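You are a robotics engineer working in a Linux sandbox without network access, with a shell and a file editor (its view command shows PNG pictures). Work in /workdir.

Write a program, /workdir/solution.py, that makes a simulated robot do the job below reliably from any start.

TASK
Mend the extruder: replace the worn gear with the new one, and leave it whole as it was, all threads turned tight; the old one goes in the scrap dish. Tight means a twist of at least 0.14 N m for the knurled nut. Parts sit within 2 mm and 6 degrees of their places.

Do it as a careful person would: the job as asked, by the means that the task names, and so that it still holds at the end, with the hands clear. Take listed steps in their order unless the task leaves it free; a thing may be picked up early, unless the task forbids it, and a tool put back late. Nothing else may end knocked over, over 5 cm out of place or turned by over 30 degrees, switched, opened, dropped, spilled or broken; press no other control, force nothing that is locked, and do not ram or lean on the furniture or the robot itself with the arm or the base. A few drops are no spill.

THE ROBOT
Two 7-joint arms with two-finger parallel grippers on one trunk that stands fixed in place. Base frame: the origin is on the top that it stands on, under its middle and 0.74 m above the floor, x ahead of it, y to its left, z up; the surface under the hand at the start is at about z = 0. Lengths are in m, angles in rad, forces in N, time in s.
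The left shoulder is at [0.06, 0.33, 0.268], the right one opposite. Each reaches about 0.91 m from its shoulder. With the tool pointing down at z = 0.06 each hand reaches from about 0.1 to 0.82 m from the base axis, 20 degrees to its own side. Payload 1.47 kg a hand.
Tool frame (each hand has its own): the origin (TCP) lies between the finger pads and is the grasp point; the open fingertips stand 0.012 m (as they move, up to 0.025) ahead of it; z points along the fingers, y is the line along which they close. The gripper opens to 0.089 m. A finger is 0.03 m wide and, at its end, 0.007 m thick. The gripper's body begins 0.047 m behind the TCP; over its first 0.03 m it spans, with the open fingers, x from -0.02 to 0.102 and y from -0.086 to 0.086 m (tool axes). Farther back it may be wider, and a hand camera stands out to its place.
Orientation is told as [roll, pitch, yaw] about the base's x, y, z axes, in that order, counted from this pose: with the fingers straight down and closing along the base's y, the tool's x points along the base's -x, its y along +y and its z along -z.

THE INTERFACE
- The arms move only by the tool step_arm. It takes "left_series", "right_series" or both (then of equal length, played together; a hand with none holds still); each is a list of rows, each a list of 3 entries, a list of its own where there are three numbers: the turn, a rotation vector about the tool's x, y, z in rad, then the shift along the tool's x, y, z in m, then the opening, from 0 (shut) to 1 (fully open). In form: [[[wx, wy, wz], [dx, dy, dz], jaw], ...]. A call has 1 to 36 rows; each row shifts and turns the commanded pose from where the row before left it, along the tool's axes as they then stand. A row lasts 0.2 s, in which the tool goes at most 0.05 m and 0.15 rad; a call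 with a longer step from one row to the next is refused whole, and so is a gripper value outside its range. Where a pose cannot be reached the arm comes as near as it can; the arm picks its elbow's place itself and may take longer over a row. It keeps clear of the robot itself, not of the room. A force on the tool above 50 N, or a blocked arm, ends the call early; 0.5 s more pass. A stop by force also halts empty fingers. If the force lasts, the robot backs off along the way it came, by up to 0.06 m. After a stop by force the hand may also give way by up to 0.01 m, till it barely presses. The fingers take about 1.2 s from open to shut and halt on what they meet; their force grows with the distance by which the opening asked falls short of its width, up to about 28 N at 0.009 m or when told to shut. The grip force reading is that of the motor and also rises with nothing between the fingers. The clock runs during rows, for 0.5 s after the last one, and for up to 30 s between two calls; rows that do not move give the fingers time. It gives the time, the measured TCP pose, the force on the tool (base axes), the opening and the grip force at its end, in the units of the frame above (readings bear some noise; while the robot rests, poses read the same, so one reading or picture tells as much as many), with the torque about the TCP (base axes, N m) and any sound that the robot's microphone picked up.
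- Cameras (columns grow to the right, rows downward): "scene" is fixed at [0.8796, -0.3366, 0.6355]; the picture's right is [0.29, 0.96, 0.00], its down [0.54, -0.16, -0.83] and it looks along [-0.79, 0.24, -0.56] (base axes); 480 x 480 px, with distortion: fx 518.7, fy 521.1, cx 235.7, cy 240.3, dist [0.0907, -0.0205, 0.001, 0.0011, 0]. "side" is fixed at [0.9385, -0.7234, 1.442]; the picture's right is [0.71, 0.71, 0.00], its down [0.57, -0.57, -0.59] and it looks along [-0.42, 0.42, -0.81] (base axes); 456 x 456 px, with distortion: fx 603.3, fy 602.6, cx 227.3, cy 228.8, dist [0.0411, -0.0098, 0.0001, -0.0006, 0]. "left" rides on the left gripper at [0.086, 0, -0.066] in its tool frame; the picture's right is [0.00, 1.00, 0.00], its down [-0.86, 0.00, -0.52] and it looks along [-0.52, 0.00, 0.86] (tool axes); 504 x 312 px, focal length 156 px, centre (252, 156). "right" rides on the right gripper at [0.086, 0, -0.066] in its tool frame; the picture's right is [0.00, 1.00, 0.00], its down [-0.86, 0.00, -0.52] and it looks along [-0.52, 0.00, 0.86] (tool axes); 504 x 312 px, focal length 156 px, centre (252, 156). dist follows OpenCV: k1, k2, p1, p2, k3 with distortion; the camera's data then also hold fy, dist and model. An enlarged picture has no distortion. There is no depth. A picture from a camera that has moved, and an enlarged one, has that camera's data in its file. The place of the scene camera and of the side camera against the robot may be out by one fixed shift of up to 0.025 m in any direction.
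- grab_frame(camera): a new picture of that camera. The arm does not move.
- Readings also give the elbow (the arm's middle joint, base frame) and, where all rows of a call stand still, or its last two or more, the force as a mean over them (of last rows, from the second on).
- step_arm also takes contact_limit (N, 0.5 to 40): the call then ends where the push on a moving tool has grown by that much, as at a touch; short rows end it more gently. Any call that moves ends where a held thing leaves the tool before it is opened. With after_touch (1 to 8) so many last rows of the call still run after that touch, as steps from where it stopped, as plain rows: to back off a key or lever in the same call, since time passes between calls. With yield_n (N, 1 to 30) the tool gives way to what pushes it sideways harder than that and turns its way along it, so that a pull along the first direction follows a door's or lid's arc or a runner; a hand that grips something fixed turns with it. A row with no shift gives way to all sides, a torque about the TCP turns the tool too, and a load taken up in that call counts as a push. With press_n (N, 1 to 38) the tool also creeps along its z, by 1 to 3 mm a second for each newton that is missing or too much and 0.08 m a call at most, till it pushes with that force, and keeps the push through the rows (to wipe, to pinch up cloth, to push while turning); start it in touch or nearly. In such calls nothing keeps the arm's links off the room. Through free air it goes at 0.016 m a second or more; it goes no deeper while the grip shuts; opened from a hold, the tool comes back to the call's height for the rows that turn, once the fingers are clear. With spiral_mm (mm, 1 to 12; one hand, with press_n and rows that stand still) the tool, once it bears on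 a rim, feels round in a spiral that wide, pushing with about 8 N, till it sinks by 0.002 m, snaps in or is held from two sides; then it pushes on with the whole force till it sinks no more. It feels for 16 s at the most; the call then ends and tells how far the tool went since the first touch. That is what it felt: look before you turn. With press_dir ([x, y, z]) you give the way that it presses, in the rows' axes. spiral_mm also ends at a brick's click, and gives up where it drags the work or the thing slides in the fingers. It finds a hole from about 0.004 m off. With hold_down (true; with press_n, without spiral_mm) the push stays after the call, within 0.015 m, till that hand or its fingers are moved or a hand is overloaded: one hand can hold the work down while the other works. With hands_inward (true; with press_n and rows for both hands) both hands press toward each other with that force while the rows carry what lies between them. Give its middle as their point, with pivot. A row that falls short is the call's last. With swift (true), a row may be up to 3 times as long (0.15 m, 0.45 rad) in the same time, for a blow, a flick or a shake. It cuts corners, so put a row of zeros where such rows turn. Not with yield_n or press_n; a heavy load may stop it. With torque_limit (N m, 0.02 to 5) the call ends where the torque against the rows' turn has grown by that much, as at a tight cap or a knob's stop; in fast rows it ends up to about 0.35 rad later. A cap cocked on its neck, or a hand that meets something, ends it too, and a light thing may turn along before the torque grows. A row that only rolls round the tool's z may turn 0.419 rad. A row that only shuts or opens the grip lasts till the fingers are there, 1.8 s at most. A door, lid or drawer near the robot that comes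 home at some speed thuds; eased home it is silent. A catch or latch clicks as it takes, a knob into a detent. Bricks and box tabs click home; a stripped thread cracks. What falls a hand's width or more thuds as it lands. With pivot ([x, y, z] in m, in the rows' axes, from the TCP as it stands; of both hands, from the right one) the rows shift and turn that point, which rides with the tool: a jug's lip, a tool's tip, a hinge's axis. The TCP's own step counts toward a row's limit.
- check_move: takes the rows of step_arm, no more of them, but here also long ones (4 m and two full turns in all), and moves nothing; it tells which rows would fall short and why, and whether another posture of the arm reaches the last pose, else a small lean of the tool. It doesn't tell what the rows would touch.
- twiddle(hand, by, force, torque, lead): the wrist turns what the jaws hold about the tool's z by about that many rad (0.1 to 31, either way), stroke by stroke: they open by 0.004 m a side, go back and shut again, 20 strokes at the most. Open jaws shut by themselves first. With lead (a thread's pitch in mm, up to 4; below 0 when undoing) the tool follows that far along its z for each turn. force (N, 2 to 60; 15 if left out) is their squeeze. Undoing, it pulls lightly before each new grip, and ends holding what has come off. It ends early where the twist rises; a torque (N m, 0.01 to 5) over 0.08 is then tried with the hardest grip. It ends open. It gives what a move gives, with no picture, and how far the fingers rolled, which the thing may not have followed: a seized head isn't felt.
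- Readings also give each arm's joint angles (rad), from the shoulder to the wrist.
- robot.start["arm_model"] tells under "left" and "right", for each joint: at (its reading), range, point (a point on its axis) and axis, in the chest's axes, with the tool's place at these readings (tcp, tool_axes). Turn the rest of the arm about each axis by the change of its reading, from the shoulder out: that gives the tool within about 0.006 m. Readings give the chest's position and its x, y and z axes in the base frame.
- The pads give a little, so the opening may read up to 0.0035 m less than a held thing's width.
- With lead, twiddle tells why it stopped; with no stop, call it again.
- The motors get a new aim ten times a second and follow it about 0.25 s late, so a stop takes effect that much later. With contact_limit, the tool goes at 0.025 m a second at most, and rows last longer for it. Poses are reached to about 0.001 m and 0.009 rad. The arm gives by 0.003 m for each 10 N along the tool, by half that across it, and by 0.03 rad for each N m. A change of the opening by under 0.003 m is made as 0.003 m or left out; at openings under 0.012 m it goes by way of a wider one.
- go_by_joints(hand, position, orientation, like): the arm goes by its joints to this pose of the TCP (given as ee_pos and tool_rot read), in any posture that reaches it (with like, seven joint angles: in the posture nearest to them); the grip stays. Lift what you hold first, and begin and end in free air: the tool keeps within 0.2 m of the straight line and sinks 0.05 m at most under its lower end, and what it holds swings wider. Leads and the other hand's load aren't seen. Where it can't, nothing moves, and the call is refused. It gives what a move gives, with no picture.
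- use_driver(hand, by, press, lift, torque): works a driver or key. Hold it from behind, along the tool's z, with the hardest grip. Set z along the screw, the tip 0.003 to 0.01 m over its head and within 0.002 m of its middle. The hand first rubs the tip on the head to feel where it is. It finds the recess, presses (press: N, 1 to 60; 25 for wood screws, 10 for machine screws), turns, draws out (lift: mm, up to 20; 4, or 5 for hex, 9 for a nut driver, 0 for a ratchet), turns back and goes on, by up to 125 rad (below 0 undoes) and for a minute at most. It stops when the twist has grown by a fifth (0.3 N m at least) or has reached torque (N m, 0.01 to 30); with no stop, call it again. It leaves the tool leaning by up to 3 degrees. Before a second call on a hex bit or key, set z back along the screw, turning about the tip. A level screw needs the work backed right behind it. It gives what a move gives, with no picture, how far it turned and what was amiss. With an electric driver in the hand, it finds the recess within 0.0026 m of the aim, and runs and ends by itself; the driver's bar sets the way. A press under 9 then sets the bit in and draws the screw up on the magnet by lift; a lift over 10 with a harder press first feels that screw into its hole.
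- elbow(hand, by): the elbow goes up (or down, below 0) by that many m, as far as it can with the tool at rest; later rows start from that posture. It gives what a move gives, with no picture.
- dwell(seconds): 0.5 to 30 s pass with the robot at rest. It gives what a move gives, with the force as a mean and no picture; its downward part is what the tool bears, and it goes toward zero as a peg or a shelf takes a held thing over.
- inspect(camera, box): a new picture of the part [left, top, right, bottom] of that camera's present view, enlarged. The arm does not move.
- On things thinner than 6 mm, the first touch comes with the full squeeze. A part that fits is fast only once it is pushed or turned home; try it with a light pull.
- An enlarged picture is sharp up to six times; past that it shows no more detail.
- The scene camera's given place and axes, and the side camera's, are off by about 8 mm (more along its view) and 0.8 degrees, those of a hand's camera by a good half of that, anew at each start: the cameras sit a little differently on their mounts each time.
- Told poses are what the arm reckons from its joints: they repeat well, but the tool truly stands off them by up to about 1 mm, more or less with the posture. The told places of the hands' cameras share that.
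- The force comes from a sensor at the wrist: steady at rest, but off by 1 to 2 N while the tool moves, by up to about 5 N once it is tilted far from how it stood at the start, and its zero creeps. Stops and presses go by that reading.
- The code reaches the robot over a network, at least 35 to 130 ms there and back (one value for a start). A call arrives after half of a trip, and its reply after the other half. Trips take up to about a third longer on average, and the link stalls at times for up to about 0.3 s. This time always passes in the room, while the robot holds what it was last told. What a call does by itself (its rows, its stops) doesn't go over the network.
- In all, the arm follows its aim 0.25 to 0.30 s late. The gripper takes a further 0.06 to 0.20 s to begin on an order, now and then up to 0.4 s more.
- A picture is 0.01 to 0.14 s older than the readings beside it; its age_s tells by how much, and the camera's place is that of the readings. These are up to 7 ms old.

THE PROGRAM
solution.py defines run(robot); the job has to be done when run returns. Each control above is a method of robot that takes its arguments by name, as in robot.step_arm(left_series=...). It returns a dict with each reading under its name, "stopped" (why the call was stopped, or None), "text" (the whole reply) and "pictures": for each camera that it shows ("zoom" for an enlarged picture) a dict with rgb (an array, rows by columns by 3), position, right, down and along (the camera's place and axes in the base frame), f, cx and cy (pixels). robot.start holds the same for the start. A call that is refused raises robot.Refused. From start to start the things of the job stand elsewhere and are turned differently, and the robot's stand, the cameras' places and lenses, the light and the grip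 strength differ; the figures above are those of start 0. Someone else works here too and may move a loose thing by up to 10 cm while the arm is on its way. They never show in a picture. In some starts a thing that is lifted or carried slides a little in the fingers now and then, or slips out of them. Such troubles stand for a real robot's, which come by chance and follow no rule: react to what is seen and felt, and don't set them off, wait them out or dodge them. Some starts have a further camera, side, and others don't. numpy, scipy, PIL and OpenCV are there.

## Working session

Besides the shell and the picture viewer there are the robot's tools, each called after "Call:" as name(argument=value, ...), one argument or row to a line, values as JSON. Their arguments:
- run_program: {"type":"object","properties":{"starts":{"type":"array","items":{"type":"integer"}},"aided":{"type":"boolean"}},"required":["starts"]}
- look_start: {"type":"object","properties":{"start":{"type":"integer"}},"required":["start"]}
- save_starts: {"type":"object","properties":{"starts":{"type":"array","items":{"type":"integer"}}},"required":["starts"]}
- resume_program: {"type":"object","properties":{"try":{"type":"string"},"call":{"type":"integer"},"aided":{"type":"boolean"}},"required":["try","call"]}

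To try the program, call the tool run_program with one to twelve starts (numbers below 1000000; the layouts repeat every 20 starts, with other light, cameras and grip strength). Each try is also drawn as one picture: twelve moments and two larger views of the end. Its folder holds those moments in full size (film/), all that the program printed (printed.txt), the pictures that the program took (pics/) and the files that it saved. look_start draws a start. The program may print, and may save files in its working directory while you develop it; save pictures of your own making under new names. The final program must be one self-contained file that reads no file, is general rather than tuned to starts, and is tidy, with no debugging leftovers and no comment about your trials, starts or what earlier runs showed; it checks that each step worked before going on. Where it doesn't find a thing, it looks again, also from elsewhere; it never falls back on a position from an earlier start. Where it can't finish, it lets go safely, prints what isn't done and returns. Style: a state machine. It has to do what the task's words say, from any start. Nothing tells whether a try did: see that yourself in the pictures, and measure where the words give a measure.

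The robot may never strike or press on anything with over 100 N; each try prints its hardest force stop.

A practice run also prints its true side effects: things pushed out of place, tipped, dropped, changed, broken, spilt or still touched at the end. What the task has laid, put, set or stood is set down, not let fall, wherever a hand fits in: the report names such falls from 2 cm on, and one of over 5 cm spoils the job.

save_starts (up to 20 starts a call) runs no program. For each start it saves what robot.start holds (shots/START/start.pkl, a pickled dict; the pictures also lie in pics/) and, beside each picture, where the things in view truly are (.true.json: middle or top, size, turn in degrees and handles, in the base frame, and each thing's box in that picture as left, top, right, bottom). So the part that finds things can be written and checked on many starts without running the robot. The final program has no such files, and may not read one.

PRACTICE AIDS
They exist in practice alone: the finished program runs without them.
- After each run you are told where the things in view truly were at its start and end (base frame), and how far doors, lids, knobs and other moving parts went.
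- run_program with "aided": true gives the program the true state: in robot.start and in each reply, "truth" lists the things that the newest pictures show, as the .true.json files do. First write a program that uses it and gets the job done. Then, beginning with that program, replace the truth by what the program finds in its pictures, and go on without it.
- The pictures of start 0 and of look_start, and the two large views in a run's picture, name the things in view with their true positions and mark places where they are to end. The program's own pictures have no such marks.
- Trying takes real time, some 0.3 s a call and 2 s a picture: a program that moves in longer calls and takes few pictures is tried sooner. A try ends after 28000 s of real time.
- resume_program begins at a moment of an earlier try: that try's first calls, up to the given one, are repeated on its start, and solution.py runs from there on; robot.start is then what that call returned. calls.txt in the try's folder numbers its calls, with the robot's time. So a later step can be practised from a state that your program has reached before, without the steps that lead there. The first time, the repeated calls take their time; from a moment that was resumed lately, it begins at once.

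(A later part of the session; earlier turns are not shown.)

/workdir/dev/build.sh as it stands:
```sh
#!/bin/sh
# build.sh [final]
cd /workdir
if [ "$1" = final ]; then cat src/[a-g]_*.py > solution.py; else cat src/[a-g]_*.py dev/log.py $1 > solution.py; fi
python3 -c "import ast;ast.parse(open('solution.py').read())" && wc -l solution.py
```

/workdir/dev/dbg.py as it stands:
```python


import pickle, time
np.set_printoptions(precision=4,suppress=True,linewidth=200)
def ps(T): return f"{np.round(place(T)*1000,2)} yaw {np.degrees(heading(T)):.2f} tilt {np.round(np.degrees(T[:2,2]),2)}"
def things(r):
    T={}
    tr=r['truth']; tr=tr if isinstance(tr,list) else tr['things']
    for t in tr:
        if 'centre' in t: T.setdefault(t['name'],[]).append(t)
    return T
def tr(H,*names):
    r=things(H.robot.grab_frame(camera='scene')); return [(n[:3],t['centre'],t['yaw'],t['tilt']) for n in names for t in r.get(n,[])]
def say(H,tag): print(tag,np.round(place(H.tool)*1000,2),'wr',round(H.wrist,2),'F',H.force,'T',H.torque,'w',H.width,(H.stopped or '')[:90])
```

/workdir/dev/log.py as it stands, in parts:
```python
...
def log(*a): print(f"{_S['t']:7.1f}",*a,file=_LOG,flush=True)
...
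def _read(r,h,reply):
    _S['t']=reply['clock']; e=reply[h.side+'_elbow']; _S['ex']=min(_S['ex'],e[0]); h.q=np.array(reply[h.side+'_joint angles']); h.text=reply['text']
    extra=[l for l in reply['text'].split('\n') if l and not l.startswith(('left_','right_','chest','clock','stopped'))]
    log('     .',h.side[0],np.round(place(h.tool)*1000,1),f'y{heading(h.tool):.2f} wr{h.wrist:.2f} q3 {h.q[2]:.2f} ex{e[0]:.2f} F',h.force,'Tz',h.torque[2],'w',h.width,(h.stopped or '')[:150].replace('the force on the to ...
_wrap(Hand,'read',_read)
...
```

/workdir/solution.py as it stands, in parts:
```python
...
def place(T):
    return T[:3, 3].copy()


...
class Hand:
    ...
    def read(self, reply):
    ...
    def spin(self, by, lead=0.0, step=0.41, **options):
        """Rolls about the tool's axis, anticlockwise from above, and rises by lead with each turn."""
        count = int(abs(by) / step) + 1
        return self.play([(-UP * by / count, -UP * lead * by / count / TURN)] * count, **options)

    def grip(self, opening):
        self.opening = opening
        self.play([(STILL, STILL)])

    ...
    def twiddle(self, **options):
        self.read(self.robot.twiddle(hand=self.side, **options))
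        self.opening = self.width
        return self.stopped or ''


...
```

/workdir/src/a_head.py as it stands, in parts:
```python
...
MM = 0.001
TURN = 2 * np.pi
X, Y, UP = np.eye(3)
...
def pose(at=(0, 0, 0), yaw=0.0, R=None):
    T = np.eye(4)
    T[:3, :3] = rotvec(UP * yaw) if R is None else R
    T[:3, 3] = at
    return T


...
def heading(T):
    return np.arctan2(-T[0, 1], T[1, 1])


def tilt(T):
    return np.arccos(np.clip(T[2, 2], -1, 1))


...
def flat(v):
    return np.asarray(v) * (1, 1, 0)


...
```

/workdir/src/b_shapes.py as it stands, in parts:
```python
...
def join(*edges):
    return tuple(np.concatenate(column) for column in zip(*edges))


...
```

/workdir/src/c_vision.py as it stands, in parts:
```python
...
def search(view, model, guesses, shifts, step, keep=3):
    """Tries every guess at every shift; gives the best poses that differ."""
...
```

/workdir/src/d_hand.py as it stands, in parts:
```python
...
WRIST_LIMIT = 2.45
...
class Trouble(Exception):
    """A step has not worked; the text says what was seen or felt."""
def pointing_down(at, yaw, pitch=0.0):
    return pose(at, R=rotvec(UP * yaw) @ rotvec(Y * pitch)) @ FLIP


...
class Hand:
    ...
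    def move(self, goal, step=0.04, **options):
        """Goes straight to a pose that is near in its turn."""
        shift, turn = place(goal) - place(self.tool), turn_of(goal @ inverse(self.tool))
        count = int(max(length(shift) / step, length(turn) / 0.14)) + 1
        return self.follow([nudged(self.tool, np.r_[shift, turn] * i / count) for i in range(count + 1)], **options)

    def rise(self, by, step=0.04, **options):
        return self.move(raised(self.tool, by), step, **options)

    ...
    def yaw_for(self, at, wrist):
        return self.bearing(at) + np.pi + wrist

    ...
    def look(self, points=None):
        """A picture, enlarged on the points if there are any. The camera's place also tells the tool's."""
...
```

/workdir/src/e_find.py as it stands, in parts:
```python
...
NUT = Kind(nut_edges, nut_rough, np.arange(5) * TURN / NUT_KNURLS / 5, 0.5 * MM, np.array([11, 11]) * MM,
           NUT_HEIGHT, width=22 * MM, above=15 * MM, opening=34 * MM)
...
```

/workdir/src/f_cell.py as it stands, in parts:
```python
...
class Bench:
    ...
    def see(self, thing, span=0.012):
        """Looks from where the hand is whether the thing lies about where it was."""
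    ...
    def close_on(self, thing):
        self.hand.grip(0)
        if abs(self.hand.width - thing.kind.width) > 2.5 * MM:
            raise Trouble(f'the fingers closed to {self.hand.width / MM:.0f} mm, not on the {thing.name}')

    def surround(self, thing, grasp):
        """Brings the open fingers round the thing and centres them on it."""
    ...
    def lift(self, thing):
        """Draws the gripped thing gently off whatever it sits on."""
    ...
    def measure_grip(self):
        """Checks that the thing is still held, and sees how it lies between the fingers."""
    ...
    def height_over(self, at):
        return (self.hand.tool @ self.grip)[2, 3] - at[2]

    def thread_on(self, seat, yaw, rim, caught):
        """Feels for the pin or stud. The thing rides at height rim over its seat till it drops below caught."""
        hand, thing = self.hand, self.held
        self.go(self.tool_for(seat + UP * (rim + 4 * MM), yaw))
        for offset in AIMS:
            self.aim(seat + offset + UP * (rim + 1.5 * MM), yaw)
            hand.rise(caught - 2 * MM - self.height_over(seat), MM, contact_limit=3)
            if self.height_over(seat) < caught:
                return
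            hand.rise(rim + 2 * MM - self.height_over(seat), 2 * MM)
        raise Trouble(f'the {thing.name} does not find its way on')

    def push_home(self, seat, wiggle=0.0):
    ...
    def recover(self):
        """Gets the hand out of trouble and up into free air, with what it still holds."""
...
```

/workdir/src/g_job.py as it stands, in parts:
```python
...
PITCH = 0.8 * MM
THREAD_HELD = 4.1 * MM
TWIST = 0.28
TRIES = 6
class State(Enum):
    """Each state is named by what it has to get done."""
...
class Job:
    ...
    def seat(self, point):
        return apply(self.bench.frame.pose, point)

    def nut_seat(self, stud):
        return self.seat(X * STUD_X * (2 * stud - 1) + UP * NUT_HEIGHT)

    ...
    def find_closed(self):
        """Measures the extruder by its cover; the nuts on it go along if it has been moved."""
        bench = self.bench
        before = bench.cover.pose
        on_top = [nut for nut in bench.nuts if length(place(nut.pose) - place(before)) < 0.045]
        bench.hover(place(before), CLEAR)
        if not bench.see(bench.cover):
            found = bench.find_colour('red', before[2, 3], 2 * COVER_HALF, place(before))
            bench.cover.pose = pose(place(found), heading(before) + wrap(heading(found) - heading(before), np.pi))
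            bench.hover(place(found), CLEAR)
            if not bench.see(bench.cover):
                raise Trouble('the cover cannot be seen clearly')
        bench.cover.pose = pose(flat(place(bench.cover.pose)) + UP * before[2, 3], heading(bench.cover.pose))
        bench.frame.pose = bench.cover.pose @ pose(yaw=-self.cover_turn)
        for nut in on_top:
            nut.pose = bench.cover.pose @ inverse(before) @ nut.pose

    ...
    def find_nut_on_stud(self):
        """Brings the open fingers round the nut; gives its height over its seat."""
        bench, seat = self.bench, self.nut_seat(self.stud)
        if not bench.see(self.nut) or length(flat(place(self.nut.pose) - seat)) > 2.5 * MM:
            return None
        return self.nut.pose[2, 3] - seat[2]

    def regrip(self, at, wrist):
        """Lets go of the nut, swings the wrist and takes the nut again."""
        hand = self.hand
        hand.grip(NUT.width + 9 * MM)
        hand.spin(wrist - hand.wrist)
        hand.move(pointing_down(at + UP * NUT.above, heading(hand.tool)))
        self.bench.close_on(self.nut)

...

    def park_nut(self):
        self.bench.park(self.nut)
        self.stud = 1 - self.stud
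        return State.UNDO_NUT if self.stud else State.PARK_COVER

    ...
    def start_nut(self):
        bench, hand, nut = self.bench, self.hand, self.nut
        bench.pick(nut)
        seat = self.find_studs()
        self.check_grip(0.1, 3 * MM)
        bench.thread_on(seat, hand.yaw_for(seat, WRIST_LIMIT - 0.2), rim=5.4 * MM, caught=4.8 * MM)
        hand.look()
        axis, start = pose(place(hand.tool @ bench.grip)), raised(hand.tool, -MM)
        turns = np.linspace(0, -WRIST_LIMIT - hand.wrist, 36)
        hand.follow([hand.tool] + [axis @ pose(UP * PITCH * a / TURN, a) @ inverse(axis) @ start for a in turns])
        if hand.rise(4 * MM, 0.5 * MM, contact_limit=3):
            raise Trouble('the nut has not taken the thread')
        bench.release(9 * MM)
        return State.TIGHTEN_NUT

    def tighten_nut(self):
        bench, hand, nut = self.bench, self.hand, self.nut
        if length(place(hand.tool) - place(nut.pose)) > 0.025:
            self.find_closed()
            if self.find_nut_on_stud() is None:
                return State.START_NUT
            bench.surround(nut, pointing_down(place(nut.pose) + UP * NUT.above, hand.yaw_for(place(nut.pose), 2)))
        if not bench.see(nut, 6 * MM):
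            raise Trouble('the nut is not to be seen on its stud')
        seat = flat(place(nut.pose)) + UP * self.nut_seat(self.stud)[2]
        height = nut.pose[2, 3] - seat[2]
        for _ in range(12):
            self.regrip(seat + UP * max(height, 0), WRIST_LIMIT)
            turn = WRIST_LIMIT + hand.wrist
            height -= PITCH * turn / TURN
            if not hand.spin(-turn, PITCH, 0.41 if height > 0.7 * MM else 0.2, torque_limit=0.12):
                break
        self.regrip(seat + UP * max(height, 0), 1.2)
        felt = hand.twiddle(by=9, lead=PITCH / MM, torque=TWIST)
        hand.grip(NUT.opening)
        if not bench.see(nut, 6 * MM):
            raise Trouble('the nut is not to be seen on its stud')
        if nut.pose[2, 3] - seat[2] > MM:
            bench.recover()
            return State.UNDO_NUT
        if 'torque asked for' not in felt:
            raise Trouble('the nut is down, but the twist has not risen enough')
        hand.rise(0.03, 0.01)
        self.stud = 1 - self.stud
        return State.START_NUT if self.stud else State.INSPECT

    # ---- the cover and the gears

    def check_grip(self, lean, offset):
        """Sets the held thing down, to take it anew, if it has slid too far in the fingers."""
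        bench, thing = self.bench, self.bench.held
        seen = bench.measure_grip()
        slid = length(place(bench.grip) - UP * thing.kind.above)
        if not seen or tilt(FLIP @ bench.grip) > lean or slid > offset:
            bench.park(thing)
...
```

```bash
cd /workdir && awk '$1>=348 && $1<=384' runs/017_start3/log.txt | sed 's/\["\(left\|right\) joints.*//' | cut -c1-150
```

```text
  348.4      . r [ 395.2 -232.5  145. ] y-1.28 wr1.67 q3 0.28 ex0.02 F [0.3 0.  0. ] Tz 0.0 w 0.0343  
  348.4    accept extruder v49 True q0.88 [ 378.06 -175.64   83.45] yaw 107.3 tilt [0. 0.]
  348.4    grip new gear v50 True q0.83 [ -0.15  -0.2  -18.24] yaw 129.8 tilt [-0.2 -0.3] | at [ 393.92 -232.5   126.25]
  348.4   THREAD_ON [ 376.28 -169.91   74.45]
  349.7      . r [ 376.6 -170.3  145.6] y-1.26 wr1.53 q3 0.37 ex0.02 F [ 0.2 -0.1 -0.1] Tz 0.0 w 0.0343  
  351.6      . r [ 377.2 -170.1  110.7] y-1.26 wr1.51 q3 0.39 ex0.05 F [ 0.2 -0.2  0. ] Tz -0.01 w 0.0343  
  351.6   AIM [ 376.28 -169.91   90.45]
  352.6      . r [ 376.7 -170.2  109.3] y-1.27 wr1.49 q3 0.40 ex0.05 F [ 0.2 -0.2  0.1] Tz -0.01 w 0.0343  
  352.6    grip new gear v51 True q0.87 [ -0.2   -0.2  -18.19] yaw 129.8 tilt [-0.2 -0.3] | at [ 376.02 -169.15   91.37]
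  353.7      . r [ 377.3 -170.7  108.4] y-1.27 wr1.49 q3 0.39 ex0.05 F [ 0.5 -0.1 -0.3] Tz 0.0 w 0.0343  
  353.7    grip new gear v52 True q0.87 [ -0.21  -0.2  -18.18] yaw 129.8 tilt [-0.2 -0.3] | at [ 376.78 -170.07   90.39]
  354.9      . r [ 376.5 -171.4  108.1] y-1.27 wr1.51 q3 0.39 ex0.05 F [ 0.4  0.  -0.2] Tz 0.0 w 0.0343  
  354.9    grip new gear v53 True q0.87 [ -0.23  -0.19 -18.15] yaw 129.8 tilt [-0.2 -0.3] | at [ 376.1  -170.5    90.36]
  356.4      . r [ 376.4 -170.8  106.3] y-1.27 wr1.50 q3 0.39 ex0.05 F [ 0.4  0.4 -0.5] Tz 0.0 w 0.0343 stopped in row 4 (right hand): FORCE's line, a
  357.4      . r [ 376.6 -170.9  109.6] y-1.27 wr1.51 q3 0.39 ex0.05 F [ 0.5  0.2 -0.4] Tz 0.0 w 0.0343  
  357.4   AIM [ 376.28 -169.91   90.45]
  358.4      . r [ 375.9 -170.   108.1] y-1.27 wr1.50 q3 0.39 ex0.05 F [ 0.4  0.1 -0.3] Tz 0.0 w 0.0343  
  358.4    grip new gear v54 True q0.86 [ -0.2   -0.19 -18.19] yaw 129.8 tilt [-0.2 -0.3] | at [ 375.63 -169.44   90.84]
  359.5      . r [ 377.1 -170.3  108.4] y-1.27 wr1.50 q3 0.39 ex0.05 F [ 0.2  0.1 -0.4] Tz 0.01 w 0.0343  
  359.5    grip new gear v55 True q0.88 [ -0.17  -0.19 -18.21] yaw 129.8 tilt [-0.2 -0.3] | at [ 376.57 -169.52   90.59]
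  360.6      . r [ 377.  -171.   108.4] y-1.28 wr1.50 q3 0.39 ex0.05 F [ 0.2 -0.2 -0.3] Tz 0.0 w 0.0343  
  360.6    grip new gear v56 True q0.87 [ -0.2   -0.2  -18.19] yaw 129.8 tilt [-0.2 -0.3] | at [ 376.58 -170.63   90.53]
  362.1      . r [ 376.7 -171.   106.5] y-1.28 wr1.50 q3 0.39 ex0.05 F [ 0.3  0.5 -0.3] Tz -0.01 w 0.0343 stopped in row 4 (right hand): FORCE's line,
  363.1      . r [ 376.8 -170.8  109.3] y-1.28 wr1.50 q3 0.39 ex0.05 F [ 0.3 -0.1 -0.2] Tz -0.01 w 0.0343  
  363.1   AIM [ 377.08 -169.91   90.45]
  364.1      . r [ 377.7 -169.9  108.4] y-1.27 wr1.49 q3 0.39 ex0.05 F [ 0.3  0.1 -0.4] Tz 0.0 w 0.0343  
  364.1    grip new gear v57 True q0.87 [ -0.21  -0.2  -18.18] yaw 129.8 tilt [-0.2 -0.3] | at [ 376.97 -169.52   90.57]
  365.7      . r [ 377.6 -169.8  107. ] y-1.27 wr1.49 q3 0.39 ex0.05 F [ 0.1 -0.1  0.2] Tz -0.01 w 0.0343 stopped in row 4 (right hand): FORCE's line,
  366.7      . r [ 377.6 -170.1  109.1] y-1.27 wr1.49 q3 0.39 ex0.05 F [ 0.1 -0.2 -0.3] Tz 0.0 w 0.0343  
  366.7   AIM [ 376.68 -169.22   90.45]
  367.6      . r [ 377.2 -169.4  109.1] y-1.27 wr1.50 q3 0.39 ex0.05 F [ 0.3 -0.1 -0.2] Tz -0.02 w 0.0343  
  367.6    grip new gear v58 True q0.87 [ -0.18  -0.2  -18.2 ] yaw 129.8 tilt [-0.3 -0.3] | at [ 376.69 -168.74   91.34]
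  368.8      . r [ 377.4 -170.   108.1] y-1.28 wr1.49 q3 0.39 ex0.05 F [ 0.5 -0.1 -0.3] Tz -0.01 w 0.0343  
  368.8    grip new gear v59 True q0.89 [ -0.17  -0.2  -18.21] yaw 129.8 tilt [-0.2 -0.3] | at [ 376.65 -169.25   90.49]
  370.2      . r [ 376.6 -170.   106.7] y-1.28 wr1.49 q3 0.39 ex0.05 F [ 0.4 -0.5  0.3] Tz -0.02 w 0.0343 stopped in row 3 (right hand): FORCE's line,
  371.1      . r [ 376.5 -170.1  109.2] y-1.28 wr1.49 q3 0.39 ex0.05 F [ 0.2  0.1 -0.3] Tz -0.01 w 0.0343  
  371.1   AIM [ 375.88 -169.22   90.45]
  372.1      . r [ 376.7 -169.4  108.6] y-1.27 wr1.50 q3 0.38 ex0.05 F [ 0.3  0.  -0.2] Tz -0.01 w 0.0343  
  372.1    grip new gear v60 True q0.88 [ -0.18  -0.2  -18.2 ] yaw 129.8 tilt [-0.2 -0.3] | at [ 376.37 -169.01   90.7 ]
  373.2      . r [ 376. -169.  109.] y-1.27 wr1.50 q3 0.39 ex0.05 F [ 0.2 -0.1 -0.1] Tz 0.0 w 0.0343  
  373.2    grip new gear v61 True q0.88 [ -0.2   -0.19 -18.18] yaw 129.8 tilt [-0.2 -0.3] | at [ 375.49 -168.39   91.22]
  374.5      . r [ 375.9 -170.5  108.3] y-1.27 wr1.49 q3 0.39 ex0.05 F [ 0.5  0.  -0.3] Tz -0.01 w 0.0343  
  374.5    grip new gear v62 True q0.85 [ -0.23  -0.2  -18.16] yaw 129.8 tilt [-0.2 -0.3] | at [ 375.5  -169.54   90.6 ]
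  376.4      . r [ 376.2 -170.4  102.8] y-1.27 wr1.48 q3 0.39 ex0.05 F [ 0.5 -0.2 -0.2] Tz 0.0 w 0.0343  
  376.4   caught at 10.19
  378.6      . r [ 376.5 -170.4   92.4] y-1.27 wr1.48 q3 0.39 ex0.06 F [0.5 0.2 0.3] Tz -0.01 w 0.0343 stopped in row 7 (right hand): FORCE's line, as
  378.6   home at -0.21
  379.7      . r [ 376.5 -170.4   92.4] y-1.27 wr1.48 q3 0.39 ex0.06 F [0.4 0.1 0. ] Tz 0.0 w 0.0464  
  381.1      . r [ 376.5 -170.2  132.4] y-1.27 wr1.50 q3 0.37 ex0.03 F [ 0.4  0.  -0.1] Tz -0.01 w 0.0464  
  381.9      . r [ 375.8 -170.6  144.8] y-1.27 wr1.51 q3 0.36 ex0.02 F [ 0.4  0.1 -0.1] Tz 0.0 w 0.0464  
  382.9      . r [ 396.6 -232.9  145. ] y-1.27 wr1.66 q3 0.25 ex0.02 F [ 0.2 -0.1  0.1] Tz -0.01 w 0.0464  
  382.9    accept extruder v63 True q0.78 [ 378.16 -175.81   83.45] yaw 107.3 tilt [0. 0.]
  382.9    accept new gear v64 True q0.96 [ 375.96 -170.04   74.99] yaw 56.9 tilt [-0.6  0.4]
  382.9 STATE fit_cover 0 min elbow x -0.047
```

```bash
cd /workdir && cat > dev/x_tw.py <<'E'
def run(robot):
    H=Hand(robot,'left')
    def T(tag):
        r=things(robot.grab_frame(camera='scene'))
        e=r['extruder'][0]; ns=[n for n in r['knurled nut'] if n['centre'][2]>0.05]
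        print(tag,'ext',e['centre'],e['yaw'],'nut',[(n['centre'],n['yaw'],round(n['yaw']-e['yaw'],1)) for n in ns])
    T('start')
    for kw in (dict(by=12),dict(by=3),dict(by=0.3,torque=0.21),dict(by=0.3,torque=0.21),dict(by=0.3,torque=0.45),dict(by=0.1,torque=0.45)):
        H.grip(0.031); H.spin(1.0-H.wrist)
        r=robot.twiddle(hand='left',lead=0.8,**kw); H.read(r)
        print(kw,r['stopped'],[l for l in r['text'].split('\n') if not l.startswith(('left','right','chest','stopped'))],np.round(place(H.tool)*1000,1))
        T(f'  after')
E
cat src/[a-e]_*.py dev/dbg.py dev/x_tw.py > solution.py
```

```text
(no output)
```

Call:
resume_program(
  try="017_start0",
  call=371,
  aided=true,
)

```text
start 0: the program ran to its end; ended at 625 s after 26 calls; force stops 0; side effects: none; picture: runs/019_start0/film.png
truly, at the start (base frame, m): extruder middle [0.271, -0.154, 0.045], turned 110.0 degrees; new gear middle [0.434, 0.093, 0.015], turned 76.0 degrees; extruder cover middle [0.269, -0.15, 0.08], turned 110.0 degrees; knurled nut middle [0.282, -0.185, 0.09], turned 110.0 degrees; knurled nut middle [0.257, -0.115, 0.09], turned 110.0 degrees; worn gear middle [0.267, -0.145, 0.067], turned 110.0 degrees; scrap dish top [0.332, 0.079, 0.01], turned 135.0 degrees; parts board middle [0.409, 0.098, 0.009], turned 87.0 degrees; scrap dish middle [0.332, 0.079, 0.017], turned -45.0 degrees
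truly, at the end (base frame, m): extruder middle [0.274, -0.182, 0.045], turned 136.0 degrees; new gear middle [0.267, -0.175, 0.067], turned 69.0 degrees; extruder cover middle [0.272, -0.179, 0.08], turned 137.0 degrees; knurled nut middle [0.298, -0.205, 0.09], turned 63.0 degrees; knurled nut middle [0.421, -0.135, 0.007], turned -127.0 degrees; worn gear middle [0.331, 0.079, 0.019], turned 131.0 degrees; scrap dish top [0.332, 0.079, 0.01], turned 135.0 degrees; scrap dish middle [0.332, 0.079, 0.017], turned -45.0 degrees; parts board middle [0.409, 0.098, 0.009], turned 87.0 degrees
start ext [0.275, -0.153, 0.045] 104.0 nut [([0.283, -0.185, 0.092], -143.0, -247.0)]
{'by': 12} None ['clock: 597.2', 'fingers rolled: 12.008', 'strokes: 7'] [ 279.9 -186.6  111.1]
  after ext [0.271, -0.149, 0.045] 87.0 nut [([0.27, -0.182, 0.09], 14.0, -73.0)]
{'by': 3} the jaws are shut, and hold nothing ['clock: 604.0', 'fingers rolled: 0.0', 'strokes: 0'] [ 276.9 -187.1  110.8]
  after ext [0.274, -0.182, 0.045] 136.0 nut [([0.298, -0.205, 0.09], 63.0, -73.0)]
{'by': 0.3, 'torque': 0.21} the jaws are shut, and hold nothing ['clock: 609.2', 'fingers rolled: 0.0', 'strokes: 0'] [ 277.3 -186.8  111.2]
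  after ext [0.274, -0.182, 0.045] 136.0 nut [([0.298, -0.205, 0.09], 63.0, -73.0)]
{'by': 0.3, 'torque': 0.21} the jaws are shut, and hold nothing ['clock: 614.4', 'fingers rolled: 0.0', 'strokes: 0'] [ 276.8 -187.1  111.1]
  after ext [0.274, -0.182, 0.045] 136.0 nut [([0.298, -0.205, 0.09], 63.0, -73.0)]
{'by': 0.3, 'torque': 0.45} the jaws are shut, and hold nothing ['clock: 619.7', 'fingers rolled: 0.0', 'strokes: 0'] [ 276.8 -186.9  110.8]
  after ext [0.274, -0.182, 0.045] 136.0 nut [([0.298, -0.205, 0.09], 63.0, -73.0)]
{'by': 0.1, 'torque': 0.45} the jaws are shut, and hold nothing ['clock: 624.9', 'fingers rolled: 0.0', 'strokes: 0'] [ 276.8 -186.9  110.7]
  after ext [0.274, -0.182, 0.045] 136.0 nut [([0.298, -0.205, 0.09], 63.0, -73.0)]
```

```bash
cd /workdir && sed -i 's/for kw in (.*):/for kw in (dict(by=0.4,torque=0.21),dict(by=0.4,torque=0.21),dict(by=0.4,torque=0.45),dict(by=0.15,torque=0.45)):/' dev/x_tw.py && cat src/[a-e]_*.py dev/dbg.py dev/x_tw.py > solution.py
```

```text
(no output)
```

Call:
resume_program(
  try="017_start0",
  call=381,
  aided=true,
)

```text
start 0: the program ran to its end; ended at 613 s after 18 calls; force stops 0; side effects: none; picture: runs/020_start0/film.png
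truly, at the start (base frame, m): extruder middle [0.271, -0.154, 0.045], turned 110.0 degrees; new gear middle [0.434, 0.093, 0.015], turned 76.0 degrees; extruder cover middle [0.269, -0.15, 0.08], turned 110.0 degrees; knurled nut middle [0.282, -0.185, 0.09], turned 110.0 degrees; knurled nut middle [0.257, -0.115, 0.09], turned 110.0 degrees; worn gear middle [0.267, -0.145, 0.067], turned 110.0 degrees; scrap dish top [0.332, 0.079, 0.01], turned 135.0 degrees; parts board middle [0.409, 0.098, 0.009], turned 87.0 degrees; scrap dish middle [0.332, 0.079, 0.017], turned -45.0 degrees
truly, at the end (base frame, m): extruder middle [0.274, -0.153, 0.045], turned 103.0 degrees; new gear middle [0.272, -0.143, 0.067], turned 35.0 degrees; extruder cover middle [0.273, -0.149, 0.08], turned 104.0 degrees; knurled nut middle [0.282, -0.185, 0.09], turned 38.0 degrees; knurled nut middle [0.421, -0.135, 0.007], turned -127.0 degrees; worn gear middle [0.331, 0.079, 0.019], turned 131.0 degrees; scrap dish top [0.332, 0.079, 0.01], turned 135.0 degrees; scrap dish middle [0.332, 0.079, 0.017], turned -45.0 degrees; parts board middle [0.409, 0.098, 0.009], turned 87.0 degrees
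start ext [0.274, -0.153, 0.045] 103.0 nut [([0.282, -0.185, 0.09], 53.0, -50.0)]
{'by': 0.4, 'torque': 0.21} the twist at the wrist rose to the torque asked for ['clock: 582.8', 'fingers rolled: 0.14', 'strokes: 2'] [ 282.1 -185.4  111. ]
  after ext [0.274, -0.153, 0.045] 103.0 nut [([0.282, -0.185, 0.09], 41.0, -62.0)]
{'by': 0.4, 'torque': 0.21} the twist at the wrist rose to the torque asked for ['clock: 597.8', 'fingers rolled: 0.227', 'strokes: 2'] [ 282.3 -185.9  111.4]
  after ext [0.274, -0.153, 0.045] 103.0 nut [([0.282, -0.185, 0.09], 39.0, -64.0)]
{'by': 0.4, 'torque': 0.45} None ['clock: 605.9', 'fingers rolled: 0.401', 'strokes: 1'] [ 282.9 -185.1  111.6]
  after ext [0.274, -0.153, 0.045] 103.0 nut [([0.282, -0.185, 0.09], 38.0, -65.0)]
{'by': 0.15, 'torque': 0.45} None ['clock: 613.3', 'fingers rolled: 0.157', 'strokes: 1'] [ 283.  -185.9  111.9]
  after ext [0.274, -0.153, 0.045] 103.0 nut [([0.282, -0.185, 0.09], 38.0, -65.0)]
```

```bash
cd /workdir && sed -i 's/for kw in (.*):/for kw in (dict(by=0.4,torque=0.21,force=40),dict(by=0.4,torque=0.21,force=40),dict(by=0.4,torque=0.21,force=40),dict(by=0.4,torque=0.45,force=40),dict(by=0.15,torque=0.45,force=40)):/' dev/x_tw.py && cat src/[a-e]_*.py dev/dbg.py dev/x_tw.py > solution.py
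```

```text
(no output)
```

Call:
resume_program(
  try="017_start0",
  call=381,
  aided=true,
)

```text
start 0: the program ran to its end; ended at 631 s after 22 calls; force stops 0; side effects: none; picture: runs/021_start0/film.png
truly, at the start (base frame, m): extruder middle [0.271, -0.154, 0.045], turned 110.0 degrees; new gear middle [0.434, 0.093, 0.015], turned 76.0 degrees; extruder cover middle [0.269, -0.15, 0.08], turned 110.0 degrees; knurled nut middle [0.282, -0.185, 0.09], turned 110.0 degrees; knurled nut middle [0.257, -0.115, 0.09], turned 110.0 degrees; worn gear middle [0.267, -0.145, 0.067], turned 110.0 degrees; scrap dish top [0.332, 0.079, 0.01], turned 135.0 degrees; parts board middle [0.409, 0.098, 0.009], turned 87.0 degrees; scrap dish middle [0.332, 0.079, 0.017], turned -45.0 degrees
truly, at the end (base frame, m): extruder middle [0.274, -0.153, 0.045], turned 103.0 degrees; new gear middle [0.272, -0.143, 0.067], turned 35.0 degrees; extruder cover middle [0.273, -0.149, 0.08], turned 104.0 degrees; knurled nut middle [0.282, -0.185, 0.09], turned 36.0 degrees; knurled nut middle [0.421, -0.135, 0.007], turned -127.0 degrees; worn gear middle [0.331, 0.079, 0.019], turned 131.0 degrees; scrap dish top [0.332, 0.079, 0.01], turned 135.0 degrees; scrap dish middle [0.332, 0.079, 0.017], turned -45.0 degrees; parts board middle [0.409, 0.098, 0.009], turned 87.0 degrees
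start ext [0.274, -0.153, 0.045] 103.0 nut [([0.282, -0.185, 0.09], 53.0, -50.0)]
{'by': 0.4, 'torque': 0.21, 'force': 40} the twist at the wrist rose to the torque asked for ['clock: 583.5', 'fingers rolled: 0.14', 'strokes: 2'] [ 282.  -185.4  110.9]
  after ext [0.274, -0.153, 0.045] 103.0 nut [([0.282, -0.185, 0.09], 41.0, -62.0)]
{'by': 0.4, 'torque': 0.21, 'force': 40} the twist at the wrist rose to the torque asked for ['clock: 599.3', 'fingers rolled: 0.227', 'strokes: 2'] [ 282.5 -185.8  110.5]
  after ext [0.274, -0.153, 0.045] 103.0 nut [([0.282, -0.185, 0.09], 38.0, -65.0)]
{'by': 0.4, 'torque': 0.21, 'force': 40} the twist at the wrist rose to the torque asked for ['clock: 615.7', 'fingers rolled: 0.227', 'strokes: 2'] [ 283.  -186.2  111. ]
  after ext [0.274, -0.153, 0.045] 103.0 nut [([0.282, -0.185, 0.09], 37.0, -66.0)]
{'by': 0.4, 'torque': 0.45, 'force': 40} None ['clock: 623.8', 'fingers rolled: 0.401', 'strokes: 1'] [ 283.5 -185.7  111.1]
  after ext [0.274, -0.153, 0.045] 103.0 nut [([0.282, -0.185, 0.09], 37.0, -66.0)]
{'by': 0.15, 'torque': 0.45, 'force': 40} None ['clock: 631.0', 'fingers rolled: 0.157', 'strokes: 1'] [ 283.8 -186.2  111.7]
  after ext [0.274, -0.153, 0.045] 103.0 nut [([0.282, -0.185, 0.09], 36.0, -67.0)]
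```

```bash
cd /workdir && python3 - <<'E'
p='src/f_cell.py'; s=open(p).read()
s=s.replace("""            hand.rise(caught - 2 * MM - self.height_over(seat), MM, contact_limit=3)
            if self.height_over(seat) < caught:
                return
            hand.rise(rim + 2 * MM - self.height_over(seat), 2 * MM)
""","""            hand.rise(caught - 2 * MM - self.height_over(seat), MM, contact_limit=3)
            self.measure_grip()
            if self.height_over(seat) < caught:
                return
            hand.rise(rim + 4 * MM - self.height_over(seat), 2 * MM)
""")
open(p,'w').write(s)
p='src/g_job.py'; s=open(p).read()
s=s.replace("TWIST = 0.28","TWIST = 0.21")
s=s.replace("""        bench.cover.pose = pose(flat(place(bench.cover.pose)) + UP * before[2, 3], heading(bench.cover.pose))
""","""        bench.cover.pose = pose(place(bench.cover.pose), heading(bench.cover.pose))
""")
a=s.index("    def regrip(self"); b=s.index("    def park_nut(self")
s=s[:a]+'''    def regrip(self, wrist):
        """Lets go of the nut, swings the wrist and takes the nut again; gives its height over its seat."""
        bench, hand, nut = self.bench, self.hand, self.nut
        hand.grip(NUT.width + 9 * MM)
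        hand.spin(wrist - hand.wrist)
        if not bench.see(nut, 6 * MM) or tilt(nut.pose) > 0.1:
            raise Trouble('the nut is not to be seen upright on its stud')
        hand.move(pointing_down(place(nut.pose) + UP * NUT.above, heading(hand.tool)))
        bench.close_on(nut)
        return nut.pose[2, 3] - self.nut_seat(self.stud)[2]

    def undo_nut(self):
        bench, hand, nut = self.bench, self.hand, self.nut
        self.find_closed()
        if self.find_nut_on_stud() is None:
            raise Trouble('the nut is not to be seen on its stud')
        bench.surround(nut, pointing_down(place(nut.pose) + UP * NUT.above,
                                          hand.yaw_for(place(nut.pose), 0.4 - WRIST_LIMIT)))
        for _ in range(12):
            height = self.regrip(-WRIST_LIMIT)
            stroke, left = WRIST_LIMIT - hand.wrist, (THREAD_HELD - height) / PITCH * TURN
            if left > 0:
                hand.spin(min(stroke, left), PITCH, 0.14 if height < 0.4 * MM else 0.41)
            if left < stroke + 1.5:
                break
        else:
            raise Trouble('the nut does not rise on its stud')
        self.regrip(-1.2)
        if 'come off' not in hand.twiddle(by=-14, lead=-PITCH / MM):
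            raise Trouble('the nut has not come off yet')
        bench.close_on(nut)
        nut.pose = pose(place(hand.tool) - UP * NUT.above)
        try:
            bench.lift(nut)
        except Trouble:
            if hand.width > NUT.width - 4 * MM:
                raise
            bench.recover()
        return State.START_NUT if self.mended else State.PARK_NUT

'''+s[b:]
s=s.replace("rim=5.4 * MM, caught=4.8 * MM)\n        hand.look()\n","rim=5.4 * MM, caught=4.9 * MM)\n")
a=s.index("        if not bench.see(nut, 6 * MM):\n            raise Trouble('the nut is not to be seen on its stud')\n        seat = flat"); b=s.index("    # ---- the cover and the gears")
s=s[:a]+'''        for _ in range(12):
            height = self.regrip(WRIST_LIMIT)
            if not hand.spin(-WRIST_LIMIT - hand.wrist, PITCH, 0.41 if height > MM else 0.2, torque_limit=0.1):
                break
        if self.regrip(1.2) > MM:
            bench.recover()
            return State.UNDO_NUT
        for _ in range(4):
            if 'torque asked for' in hand.twiddle(by=0.5, lead=PITCH / MM, force=30, torque=TWIST):
                break
            self.regrip(1.2)
        else:
            raise Trouble('the nut is down, but the twist has not risen enough')
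        hand.grip(NUT.opening)
        hand.rise(0.03, 0.01)
        self.stud = 1 - self.stud
        return State.START_NUT if self.stud else State.INSPECT

'''+s[b:]
open(p,'w').write(s)
p='dev/log.py'; s=open(p).read()
s=s.replace("if l and not l.startswith(('left_','right_','chest','clock','stopped'))]","if l and not l.startswith(('left','right','chest','clock','stopped'))]")
s=s.replace("""(h.stopped or '')[:150].replace('the force on the tool changed by as much as was asked; the commanded pose now lies on the row','FORCE')[:110]""","""(h.stopped or '').split('; the commanded')[0].replace('the force on the tool changed by as much as was asked','FORCE')[:130]""")
open(p,'w').write(s)
E
cat > dev/sum.py <<'E'
"""sum.py runs/NNN_* : short summary of logs"""
import sys,re
for d in sys.argv[1:]:
    L=open(d+'/log.txt').read().split('\n')
    out=[]; aims=0; side=None
    for l in L:
        t=l[:7].strip()
        if '     . ' in l:
            side=l.split(' . ')[1][0]
            if 'sound' in l or 'heard' in l or 'thud' in l or 'crack' in l: out.append(f"[{t} SND {l[l.rfind('['):][:80]}]")
        if ' AIM ' in l: aims+=1
        if 'caught at' in l: out.append(f"aims{aims}/{l.split()[-1]}"); aims=0
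        if 'TROUBLE' in l: out.append(f"\n   !! {l.strip()[:150]}\n  ")
        if 'HUNT' in l: out.append('HUNT('+l.split('HUNT')[1].split('[')[0].strip()+')')
        if 'calibrated' in l: out.append('misfit'+l.split()[-1])
        if 'rolled' in l and 'come off' not in l: out.append('tw:'+('ok' if 'asked' in l else 'NO')+re.search(r"rolled: ([-\d.]+)",l).group(1))
        if 'accept' in l and 'False' in l: out.append(f"rej({t},{' '.join(l.split()[2:-1][:4])[:26]})")
    ex=[l for l in L if 'min elbow' in l]
    print(d.split('/')[-1],side,'t',L[-2][:7].strip(),'elbow',ex[-1].split()[-1],' '.join(out))
E
dev/build.sh; python3 dev/sum.py runs/017*
```

```text
1356 solution.py
017_start0 l t 736.3 elbow -0.029 misfit0.60 HUNT(new gear) aims1/11.24 aims1/8.68 aims9/4.8 tw:ok0.175 aims2/4.72 tw:ok1.03
017_start3 r t 680.4 elbow -0.047 misfit0.58 HUNT(new gear) aims5/10.19 aims1/8.68 aims1/4.13 tw:ok0.192 aims1/4.42 tw:ok0.192
```

Call:
run_program(
  starts=[1,2,4,5,6,7,8,9],
)

```text
start 1: the program ran to its end; ended at 1118 s after 857 calls; force stops 0; side effects: none; picture: runs/022_start1/film.png
truly, at the start (base frame, m): extruder middle [0.214, -0.116, 0.045], turned 52.0 degrees; new gear middle [0.313, 0.089, 0.015], turned 116.0 degrees; extruder cover middle [0.217, -0.113, 0.08], turned 52.0 degrees; knurled nut middle [0.194, -0.142, 0.09], turned 52.0 degrees; knurled nut middle [0.239, -0.084, 0.09], turned 52.0 degrees; worn gear middle [0.22, -0.108, 0.067], turned 52.0 degrees; scrap dish top [0.242, 0.044, 0.01], turned -54.0 degrees; scrap dish middle [0.242, 0.044, 0.017], turned 126.0 degrees; parts board middle [0.264, 0.064, 0.009], turned 116.0 degrees
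truly, at the end (base frame, m): extruder middle [0.224, -0.108, 0.045], turned 52.0 degrees; new gear middle [0.23, -0.1, 0.067], turned -37.0 degrees; extruder cover middle [0.226, -0.105, 0.08], turned 52.0 degrees; knurled nut middle [0.203, -0.134, 0.09], turned 133.0 degrees; knurled nut middle [0.249, -0.076, 0.09], turned 24.0 degrees; worn gear middle [0.237, 0.047, 0.019], turned 41.0 degrees; scrap dish top [0.237, 0.047, 0.01], turned -52.0 degrees; scrap dish middle [0.237, 0.047, 0.017], turned 128.0 degrees; parts board middle [0.259, 0.068, 0.009], turned 119.0 degrees
undo_nut: the nut is not to be seen on its stud
undo_nut: the nut is not to be seen on its stud
fit_gear: a finger met something beside the new gear
fit_gear: a finger met something beside the new gear
fit_gear: a finger met something beside the new gear
fit_gear: a finger met something beside the new gear
fit_gear: a finger met something beside the new gear
start_nut: the nut does not find its way on
start_nut: the nut does not find its way on
start_nut: the nut did not lie well in the fingers
start_nut: the nut does not come free
start_nut: the nut does not come free
Not done: putting the nuts back, tightening the nuts, the last check

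start 2: the program ran to its end; ended at 739 s after 482 calls; force stops 0; side effects: none; picture: runs/022_start2/film.png
truly, at the start (base frame, m): extruder middle [0.281, -0.217, 0.045], turned 120.0 degrees; new gear middle [0.33, 0.055, 0.015], turned -75.0 degrees; extruder cover middle [0.279, -0.214, 0.08], turned 120.0 degrees; knurled nut middle [0.297, -0.246, 0.09], turned 120.0 degrees; knurled nut middle [0.26, -0.182, 0.09], turned 120.0 degrees; worn gear middle [0.276, -0.209, 0.067], turned 120.0 degrees; scrap dish top [0.258, 0.008, 0.01], turned 8.0 degrees; scrap dish middle [0.258, 0.008, 0.017], turned -172.0 degrees; parts board middle [0.303, 0.05, 0.009], turned 103.0 degrees
truly, at the end (base frame, m): extruder middle [0.281, -0.211, 0.045], turned 115.0 degrees; new gear middle [0.277, -0.202, 0.067], turned -161.0 degrees; extruder cover middle [0.28, -0.208, 0.08], turned 115.0 degrees; knurled nut middle [0.295, -0.241, 0.09], turned 154.0 degrees; knurled nut middle [0.264, -0.174, 0.09], turned 71.0 degrees; worn gear middle [0.258, 0.01, 0.019], turned 84.0 degrees; scrap dish top [0.258, 0.009, 0.01], turned 8.0 degrees; scrap dish middle [0.258, 0.009, 0.017], turned -172.0 degrees; parts board middle [0.302, 0.05, 0.009], turned 103.0 degrees
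fit_gear: a finger met something beside the new gear
fit_gear: a finger met something beside the new gear
fit_gear: the new gear cannot be seen clearly
The extruder is mended.

start 4: the program ran to its end; ended at 747 s after 529 calls; force stops 0; side effects: none; picture: runs/022_start4/film.png
truly, at the start (base frame, m): extruder middle [0.363, -0.018, 0.045], turned 176.0 degrees; new gear middle [0.307, 0.195, 0.009], turned 108.0 degrees; extruder cover middle [0.359, -0.018, 0.08], turned 176.0 degrees; knurled nut middle [0.396, -0.02, 0.09], turned 176.0 degrees; knurled nut middle [0.322, -0.015, 0.09], turned 176.0 degrees; worn gear middle [0.353, -0.017, 0.067], turned 176.0 degrees; scrap dish top [0.196, 0.153, 0.01], turned -81.0 degrees; parts board middle [0.209, 0.195, 0.009], turned 135.0 degrees; scrap dish middle [0.196, 0.153, 0.017], turned 99.0 degrees
truly, at the end (base frame, m): extruder middle [0.357, -0.022, 0.045], turned 177.0 degrees; new gear middle [0.347, -0.021, 0.067], turned 53.0 degrees; extruder cover middle [0.353, -0.022, 0.08], turned 177.0 degrees; knurled nut middle [0.39, -0.023, 0.09], turned 8.0 degrees; knurled nut middle [0.316, -0.02, 0.09], turned 147.0 degrees; worn gear middle [0.197, 0.153, 0.019], turned -92.0 degrees; scrap dish top [0.196, 0.153, 0.01], turned -81.0 degrees; scrap dish middle [0.196, 0.153, 0.017], turned 99.0 degrees; parts board middle [0.209, 0.195, 0.009], turned 135.0 degrees
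undo_nut: the nut is not to be seen on its stud
undo_nut: the nut is not to be seen on its stud
start_nut: the nut does not come free
start_nut: the nut does not come free
start_nut: the nut does not come free
start_nut: the nut does not come free
start_nut: the nut does not come free
Not done: putting the nuts back, tightening the nuts, the last check

start 5: the program ran to its end; ended at 91 s after 74 calls; force stops 0; side effects: none; picture: runs/022_start5/film.png
truly, at the start (base frame, m): extruder middle [0.262, -0.18, 0.045], turned 39.0 degrees; new gear middle [0.301, 0.043, 0.015], turned -18.0 degrees; extruder cover middle [0.265, -0.177, 0.08], turned 39.0 degrees; knurled nut middle [0.236, -0.2, 0.09], turned 39.0 degrees; knurled nut middle [0.293, -0.154, 0.09], turned 39.0 degrees; worn gear middle [0.269, -0.173, 0.067], turned 39.0 degrees; scrap dish top [0.212, 0.022, 0.01], turned 148.0 degrees; scrap dish middle [0.212, 0.022, 0.017], turned -32.0 degrees; parts board middle [0.239, 0.011, 0.009], turned 114.0 degrees
truly, at the end (base frame, m): extruder middle [0.262, -0.18, 0.045], turned 39.0 degrees; new gear middle [0.301, 0.043, 0.015], turned -18.0 degrees; extruder cover middle [0.265, -0.177, 0.08], turned 39.0 degrees; knurled nut middle [0.236, -0.2, 0.09], turned 39.0 degrees; knurled nut middle [0.293, -0.154, 0.09], turned 39.0 degrees; worn gear middle [0.269, -0.173, 0.067], turned 39.0 degrees; scrap dish top [0.212, 0.022, 0.01], turned 148.0 degrees; parts board middle [0.239, 0.011, 0.009], turned 114.0 degrees; scrap dish middle [0.212, 0.022, 0.017], turned -32.0 degrees
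undo_nut: the hand cannot reach the place
undo_nut: the hand cannot reach the place
undo_nut: the hand cannot reach the place
undo_nut: the hand cannot reach the place
undo_nut: the hand cannot reach the place
undo_nut: the hand cannot reach the place
Not done: undoing the nuts, laying the nuts aside, taking the cover off, putting the worn gear in the scrap dish, fitting the new gear, putting the cover back, putting the nuts back, tightening the nuts, the last check

start 6: the program ran to its end; ended at 604 s after 362 calls; force stops 0; side effects: extruder cover on the floor; picture: runs/022_start6/film.png
truly, at the start (base frame, m): extruder middle [0.267, -0.045, 0.045], turned -179.0 degrees; new gear middle [0.353, 0.145, 0.01], turned 147.0 degrees; extruder cover middle [0.263, -0.045, 0.08], turned -179.0 degrees; knurled nut middle [0.3, -0.045, 0.09], turned -179.0 degrees; knurled nut middle [0.226, -0.046, 0.09], turned -179.0 degrees; worn gear middle [0.257, -0.046, 0.067], turned -179.0 degrees; scrap dish top [0.168, 0.084, 0.009], turned 33.0 degrees; parts board middle [0.246, 0.15, 0.009], turned 93.0 degrees; scrap dish middle [0.168, 0.083, 0.016], turned -147.0 degrees
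truly, at the end (base frame, m): extruder middle [0.264, -0.046, 0.045], turned -180.0 degrees; new gear middle [0.353, 0.145, 0.01], turned 147.0 degrees; extruder cover middle [0.529, -0.391, -0.736], turned -113.0 degrees; knurled nut middle [0.36, 0.056, 0.007], turned -6.0 degrees; knurled nut middle [0.344, -0.165, 0.007], turned -101.0 degrees; worn gear middle [0.254, -0.046, 0.067], turned -180.0 degrees; scrap dish top [0.168, 0.084, 0.009], turned 33.0 degrees; scrap dish middle [0.168, 0.083, 0.016], turned -147.0 degrees; orange t-shirt middle [0.235, 0.566, 0.026], its own corners (two of the hem, then the upper outer ends) [[0.324, 0.519, 0.002], [0.207, 0.637, 0.002], [0.188, 0.615, 0.016], [0.258, 0.492, 0.001]], the middle of its top edge [0.127, 0.63, 0.008], 20% lying open; parts board middle [0.246, 0.15, 0.009], turned 93.0 degrees
park_cover: the cover does not stand where it was put
park_cover: the cover does not come free
park_cover: the cover does not come free
park_cover: the cover does not come free
park_cover: the cover does not come free
park_cover: the cover does not come free
Not done: taking the cover off, putting the worn gear in the scrap dish, fitting the new gear, putting the cover back, putting the nuts back, tightening the nuts, the last check

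start 7: the program ran to its end; ended at 699 s after 470 calls; force stops 0; side effects: none; picture: runs/022_start7/film.png
truly, at the start (base frame, m): extruder middle [0.423, -0.081, 0.045], turned 111.0 degrees; new gear middle [0.384, 0.174, 0.015], turned 91.0 degrees; extruder cover middle [0.421, -0.077, 0.08], turned 111.0 degrees; knurled nut middle [0.434, -0.112, 0.09], turned 111.0 degrees; knurled nut middle [0.408, -0.042, 0.09], turned 111.0 degrees; worn gear middle [0.419, -0.071, 0.067], turned 111.0 degrees; scrap dish top [0.238, 0.119, 0.01], turned -123.0 degrees; parts board middle [0.329, 0.174, 0.009], turned 91.0 degrees; scrap dish middle [0.238, 0.119, 0.017], turned 57.0 degrees
truly, at the end (base frame, m): extruder middle [0.423, -0.081, 0.045], turned 109.0 degrees; new gear middle [0.42, -0.071, 0.067], turned 144.0 degrees; extruder cover middle [0.423, -0.077, 0.08], turned 109.0 degrees; knurled nut middle [0.434, -0.112, 0.09], turned 82.0 degrees; knurled nut middle [0.41, -0.042, 0.09], turned 27.0 degrees; worn gear middle [0.238, 0.118, 0.019], turned 63.0 degrees; scrap dish top [0.238, 0.119, 0.01], turned -123.0 degrees; scrap dish middle [0.238, 0.119, 0.017], turned 57.0 degrees; orange t-shirt middle [0.335, 0.566, 0.026], its own corners (two of the hem, then the upper outer ends) [[0.424, 0.519, 0.002], [0.307, 0.637, 0.002], [0.288, 0.615, 0.016], [0.358, 0.492, 0.001]], the middle of its top edge [0.227, 0.63, 0.008], 20% lying open; parts board middle [0.329, 0.174, 0.009], turned 91.0 degrees
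start_nut: the nut is not between the fingers
The extruder is mended.

start 8: the program ran to its end; ended at 759 s after 505 calls; force stops 0; side effects: none; picture: runs/022_start8/film.png
truly, at the start (base frame, m): extruder middle [0.356, -0.181, 0.045], turned 61.0 degrees; new gear middle [0.444, 0.119, 0.015], turned -150.0 degrees; extruder cover middle [0.357, -0.178, 0.08], turned 61.0 degrees; knurled nut middle [0.34, -0.21, 0.09], turned 61.0 degrees; knurled nut middle [0.375, -0.145, 0.09], turned 61.0 degrees; worn gear middle [0.36, -0.172, 0.067], turned 61.0 degrees; scrap dish top [0.329, 0.038, 0.01], turned 84.0 degrees; scrap dish middle [0.329, 0.038, 0.017], turned -96.0 degrees; parts board middle [0.361, 0.097, 0.009], turned 108.0 degrees
truly, at the end (base frame, m): extruder middle [0.357, -0.175, 0.045], turned 62.0 degrees; new gear middle [0.362, -0.166, 0.067], turned 123.0 degrees; extruder cover middle [0.359, -0.172, 0.08], turned 62.0 degrees; knurled nut middle [0.341, -0.204, 0.09], turned 97.0 degrees; knurled nut middle [0.376, -0.139, 0.09], turned 28.0 degrees; worn gear middle [0.329, 0.038, 0.019], turned 167.0 degrees; scrap dish top [0.329, 0.038, 0.01], turned 84.0 degrees; scrap dish middle [0.329, 0.038, 0.017], turned -96.0 degrees; parts board middle [0.361, 0.097, 0.009], turned 108.0 degrees
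undo_nut: the nut is not to be seen on its stud
undo_nut: the nut is not to be seen on its stud
start_nut: the nut does not come free
start_nut: the nut does not come free
start_nut: the nut does not come free
start_nut: the nut does not come free
start_nut: the nut does not come free
Not done: putting the nuts back, tightening the nuts, the last check

start 9: the program ran to its end; ended at 737 s after 474 calls; force stops 0; side effects: none; picture: runs/022_start9/film.png
truly, at the start (base frame, m): extruder middle [0.345, -0.126, 0.045], turned 106.0 degrees; new gear middle [0.474, 0.128, 0.015], turned -137.0 degrees; extruder cover middle [0.344, -0.122, 0.08], turned 106.0 degrees; knurled nut middle [0.354, -0.158, 0.09], turned 106.0 degrees; knurled nut middle [0.333, -0.087, 0.09], turned 106.0 degrees; worn gear middle [0.342, -0.116, 0.067], turned 106.0 degrees; scrap dish top [0.302, 0.133, 0.01], turned 97.0 degrees; parts board middle [0.393, 0.165, 0.009], turned 83.0 degrees; scrap dish middle [0.302, 0.133, 0.017], turned -83.0 degrees
truly, at the end (base frame, m): extruder middle [0.343, -0.126, 0.045], turned 107.0 degrees; new gear middle [0.34, -0.116, 0.067], turned -81.0 degrees; extruder cover middle [0.342, -0.123, 0.08], turned 107.0 degrees; knurled nut middle [0.353, -0.157, 0.09], turned 90.0 degrees; knurled nut middle [0.331, -0.086, 0.09], turned 163.0 degrees; worn gear middle [0.301, 0.132, 0.019], turned 103.0 degrees; scrap dish top [0.301, 0.133, 0.01], turned 97.0 degrees; scrap dish middle [0.301, 0.133, 0.017], turned -83.0 degrees; orange t-shirt middle [0.385, 0.566, 0.026], its own corners (two of the hem, then the upper outer ends) [[0.474, 0.519, 0.002], [0.357, 0.637, 0.002], [0.338, 0.615, 0.016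], [0.408, 0.492, 0.001]], the middle of its top edge [0.277, 0.63, 0.008], 20% lying open; parts board middle [0.393, 0.165, 0.009], turned 83.0 degrees
fit_cover: the cover is not between the fingers
The extruder is mended.
```

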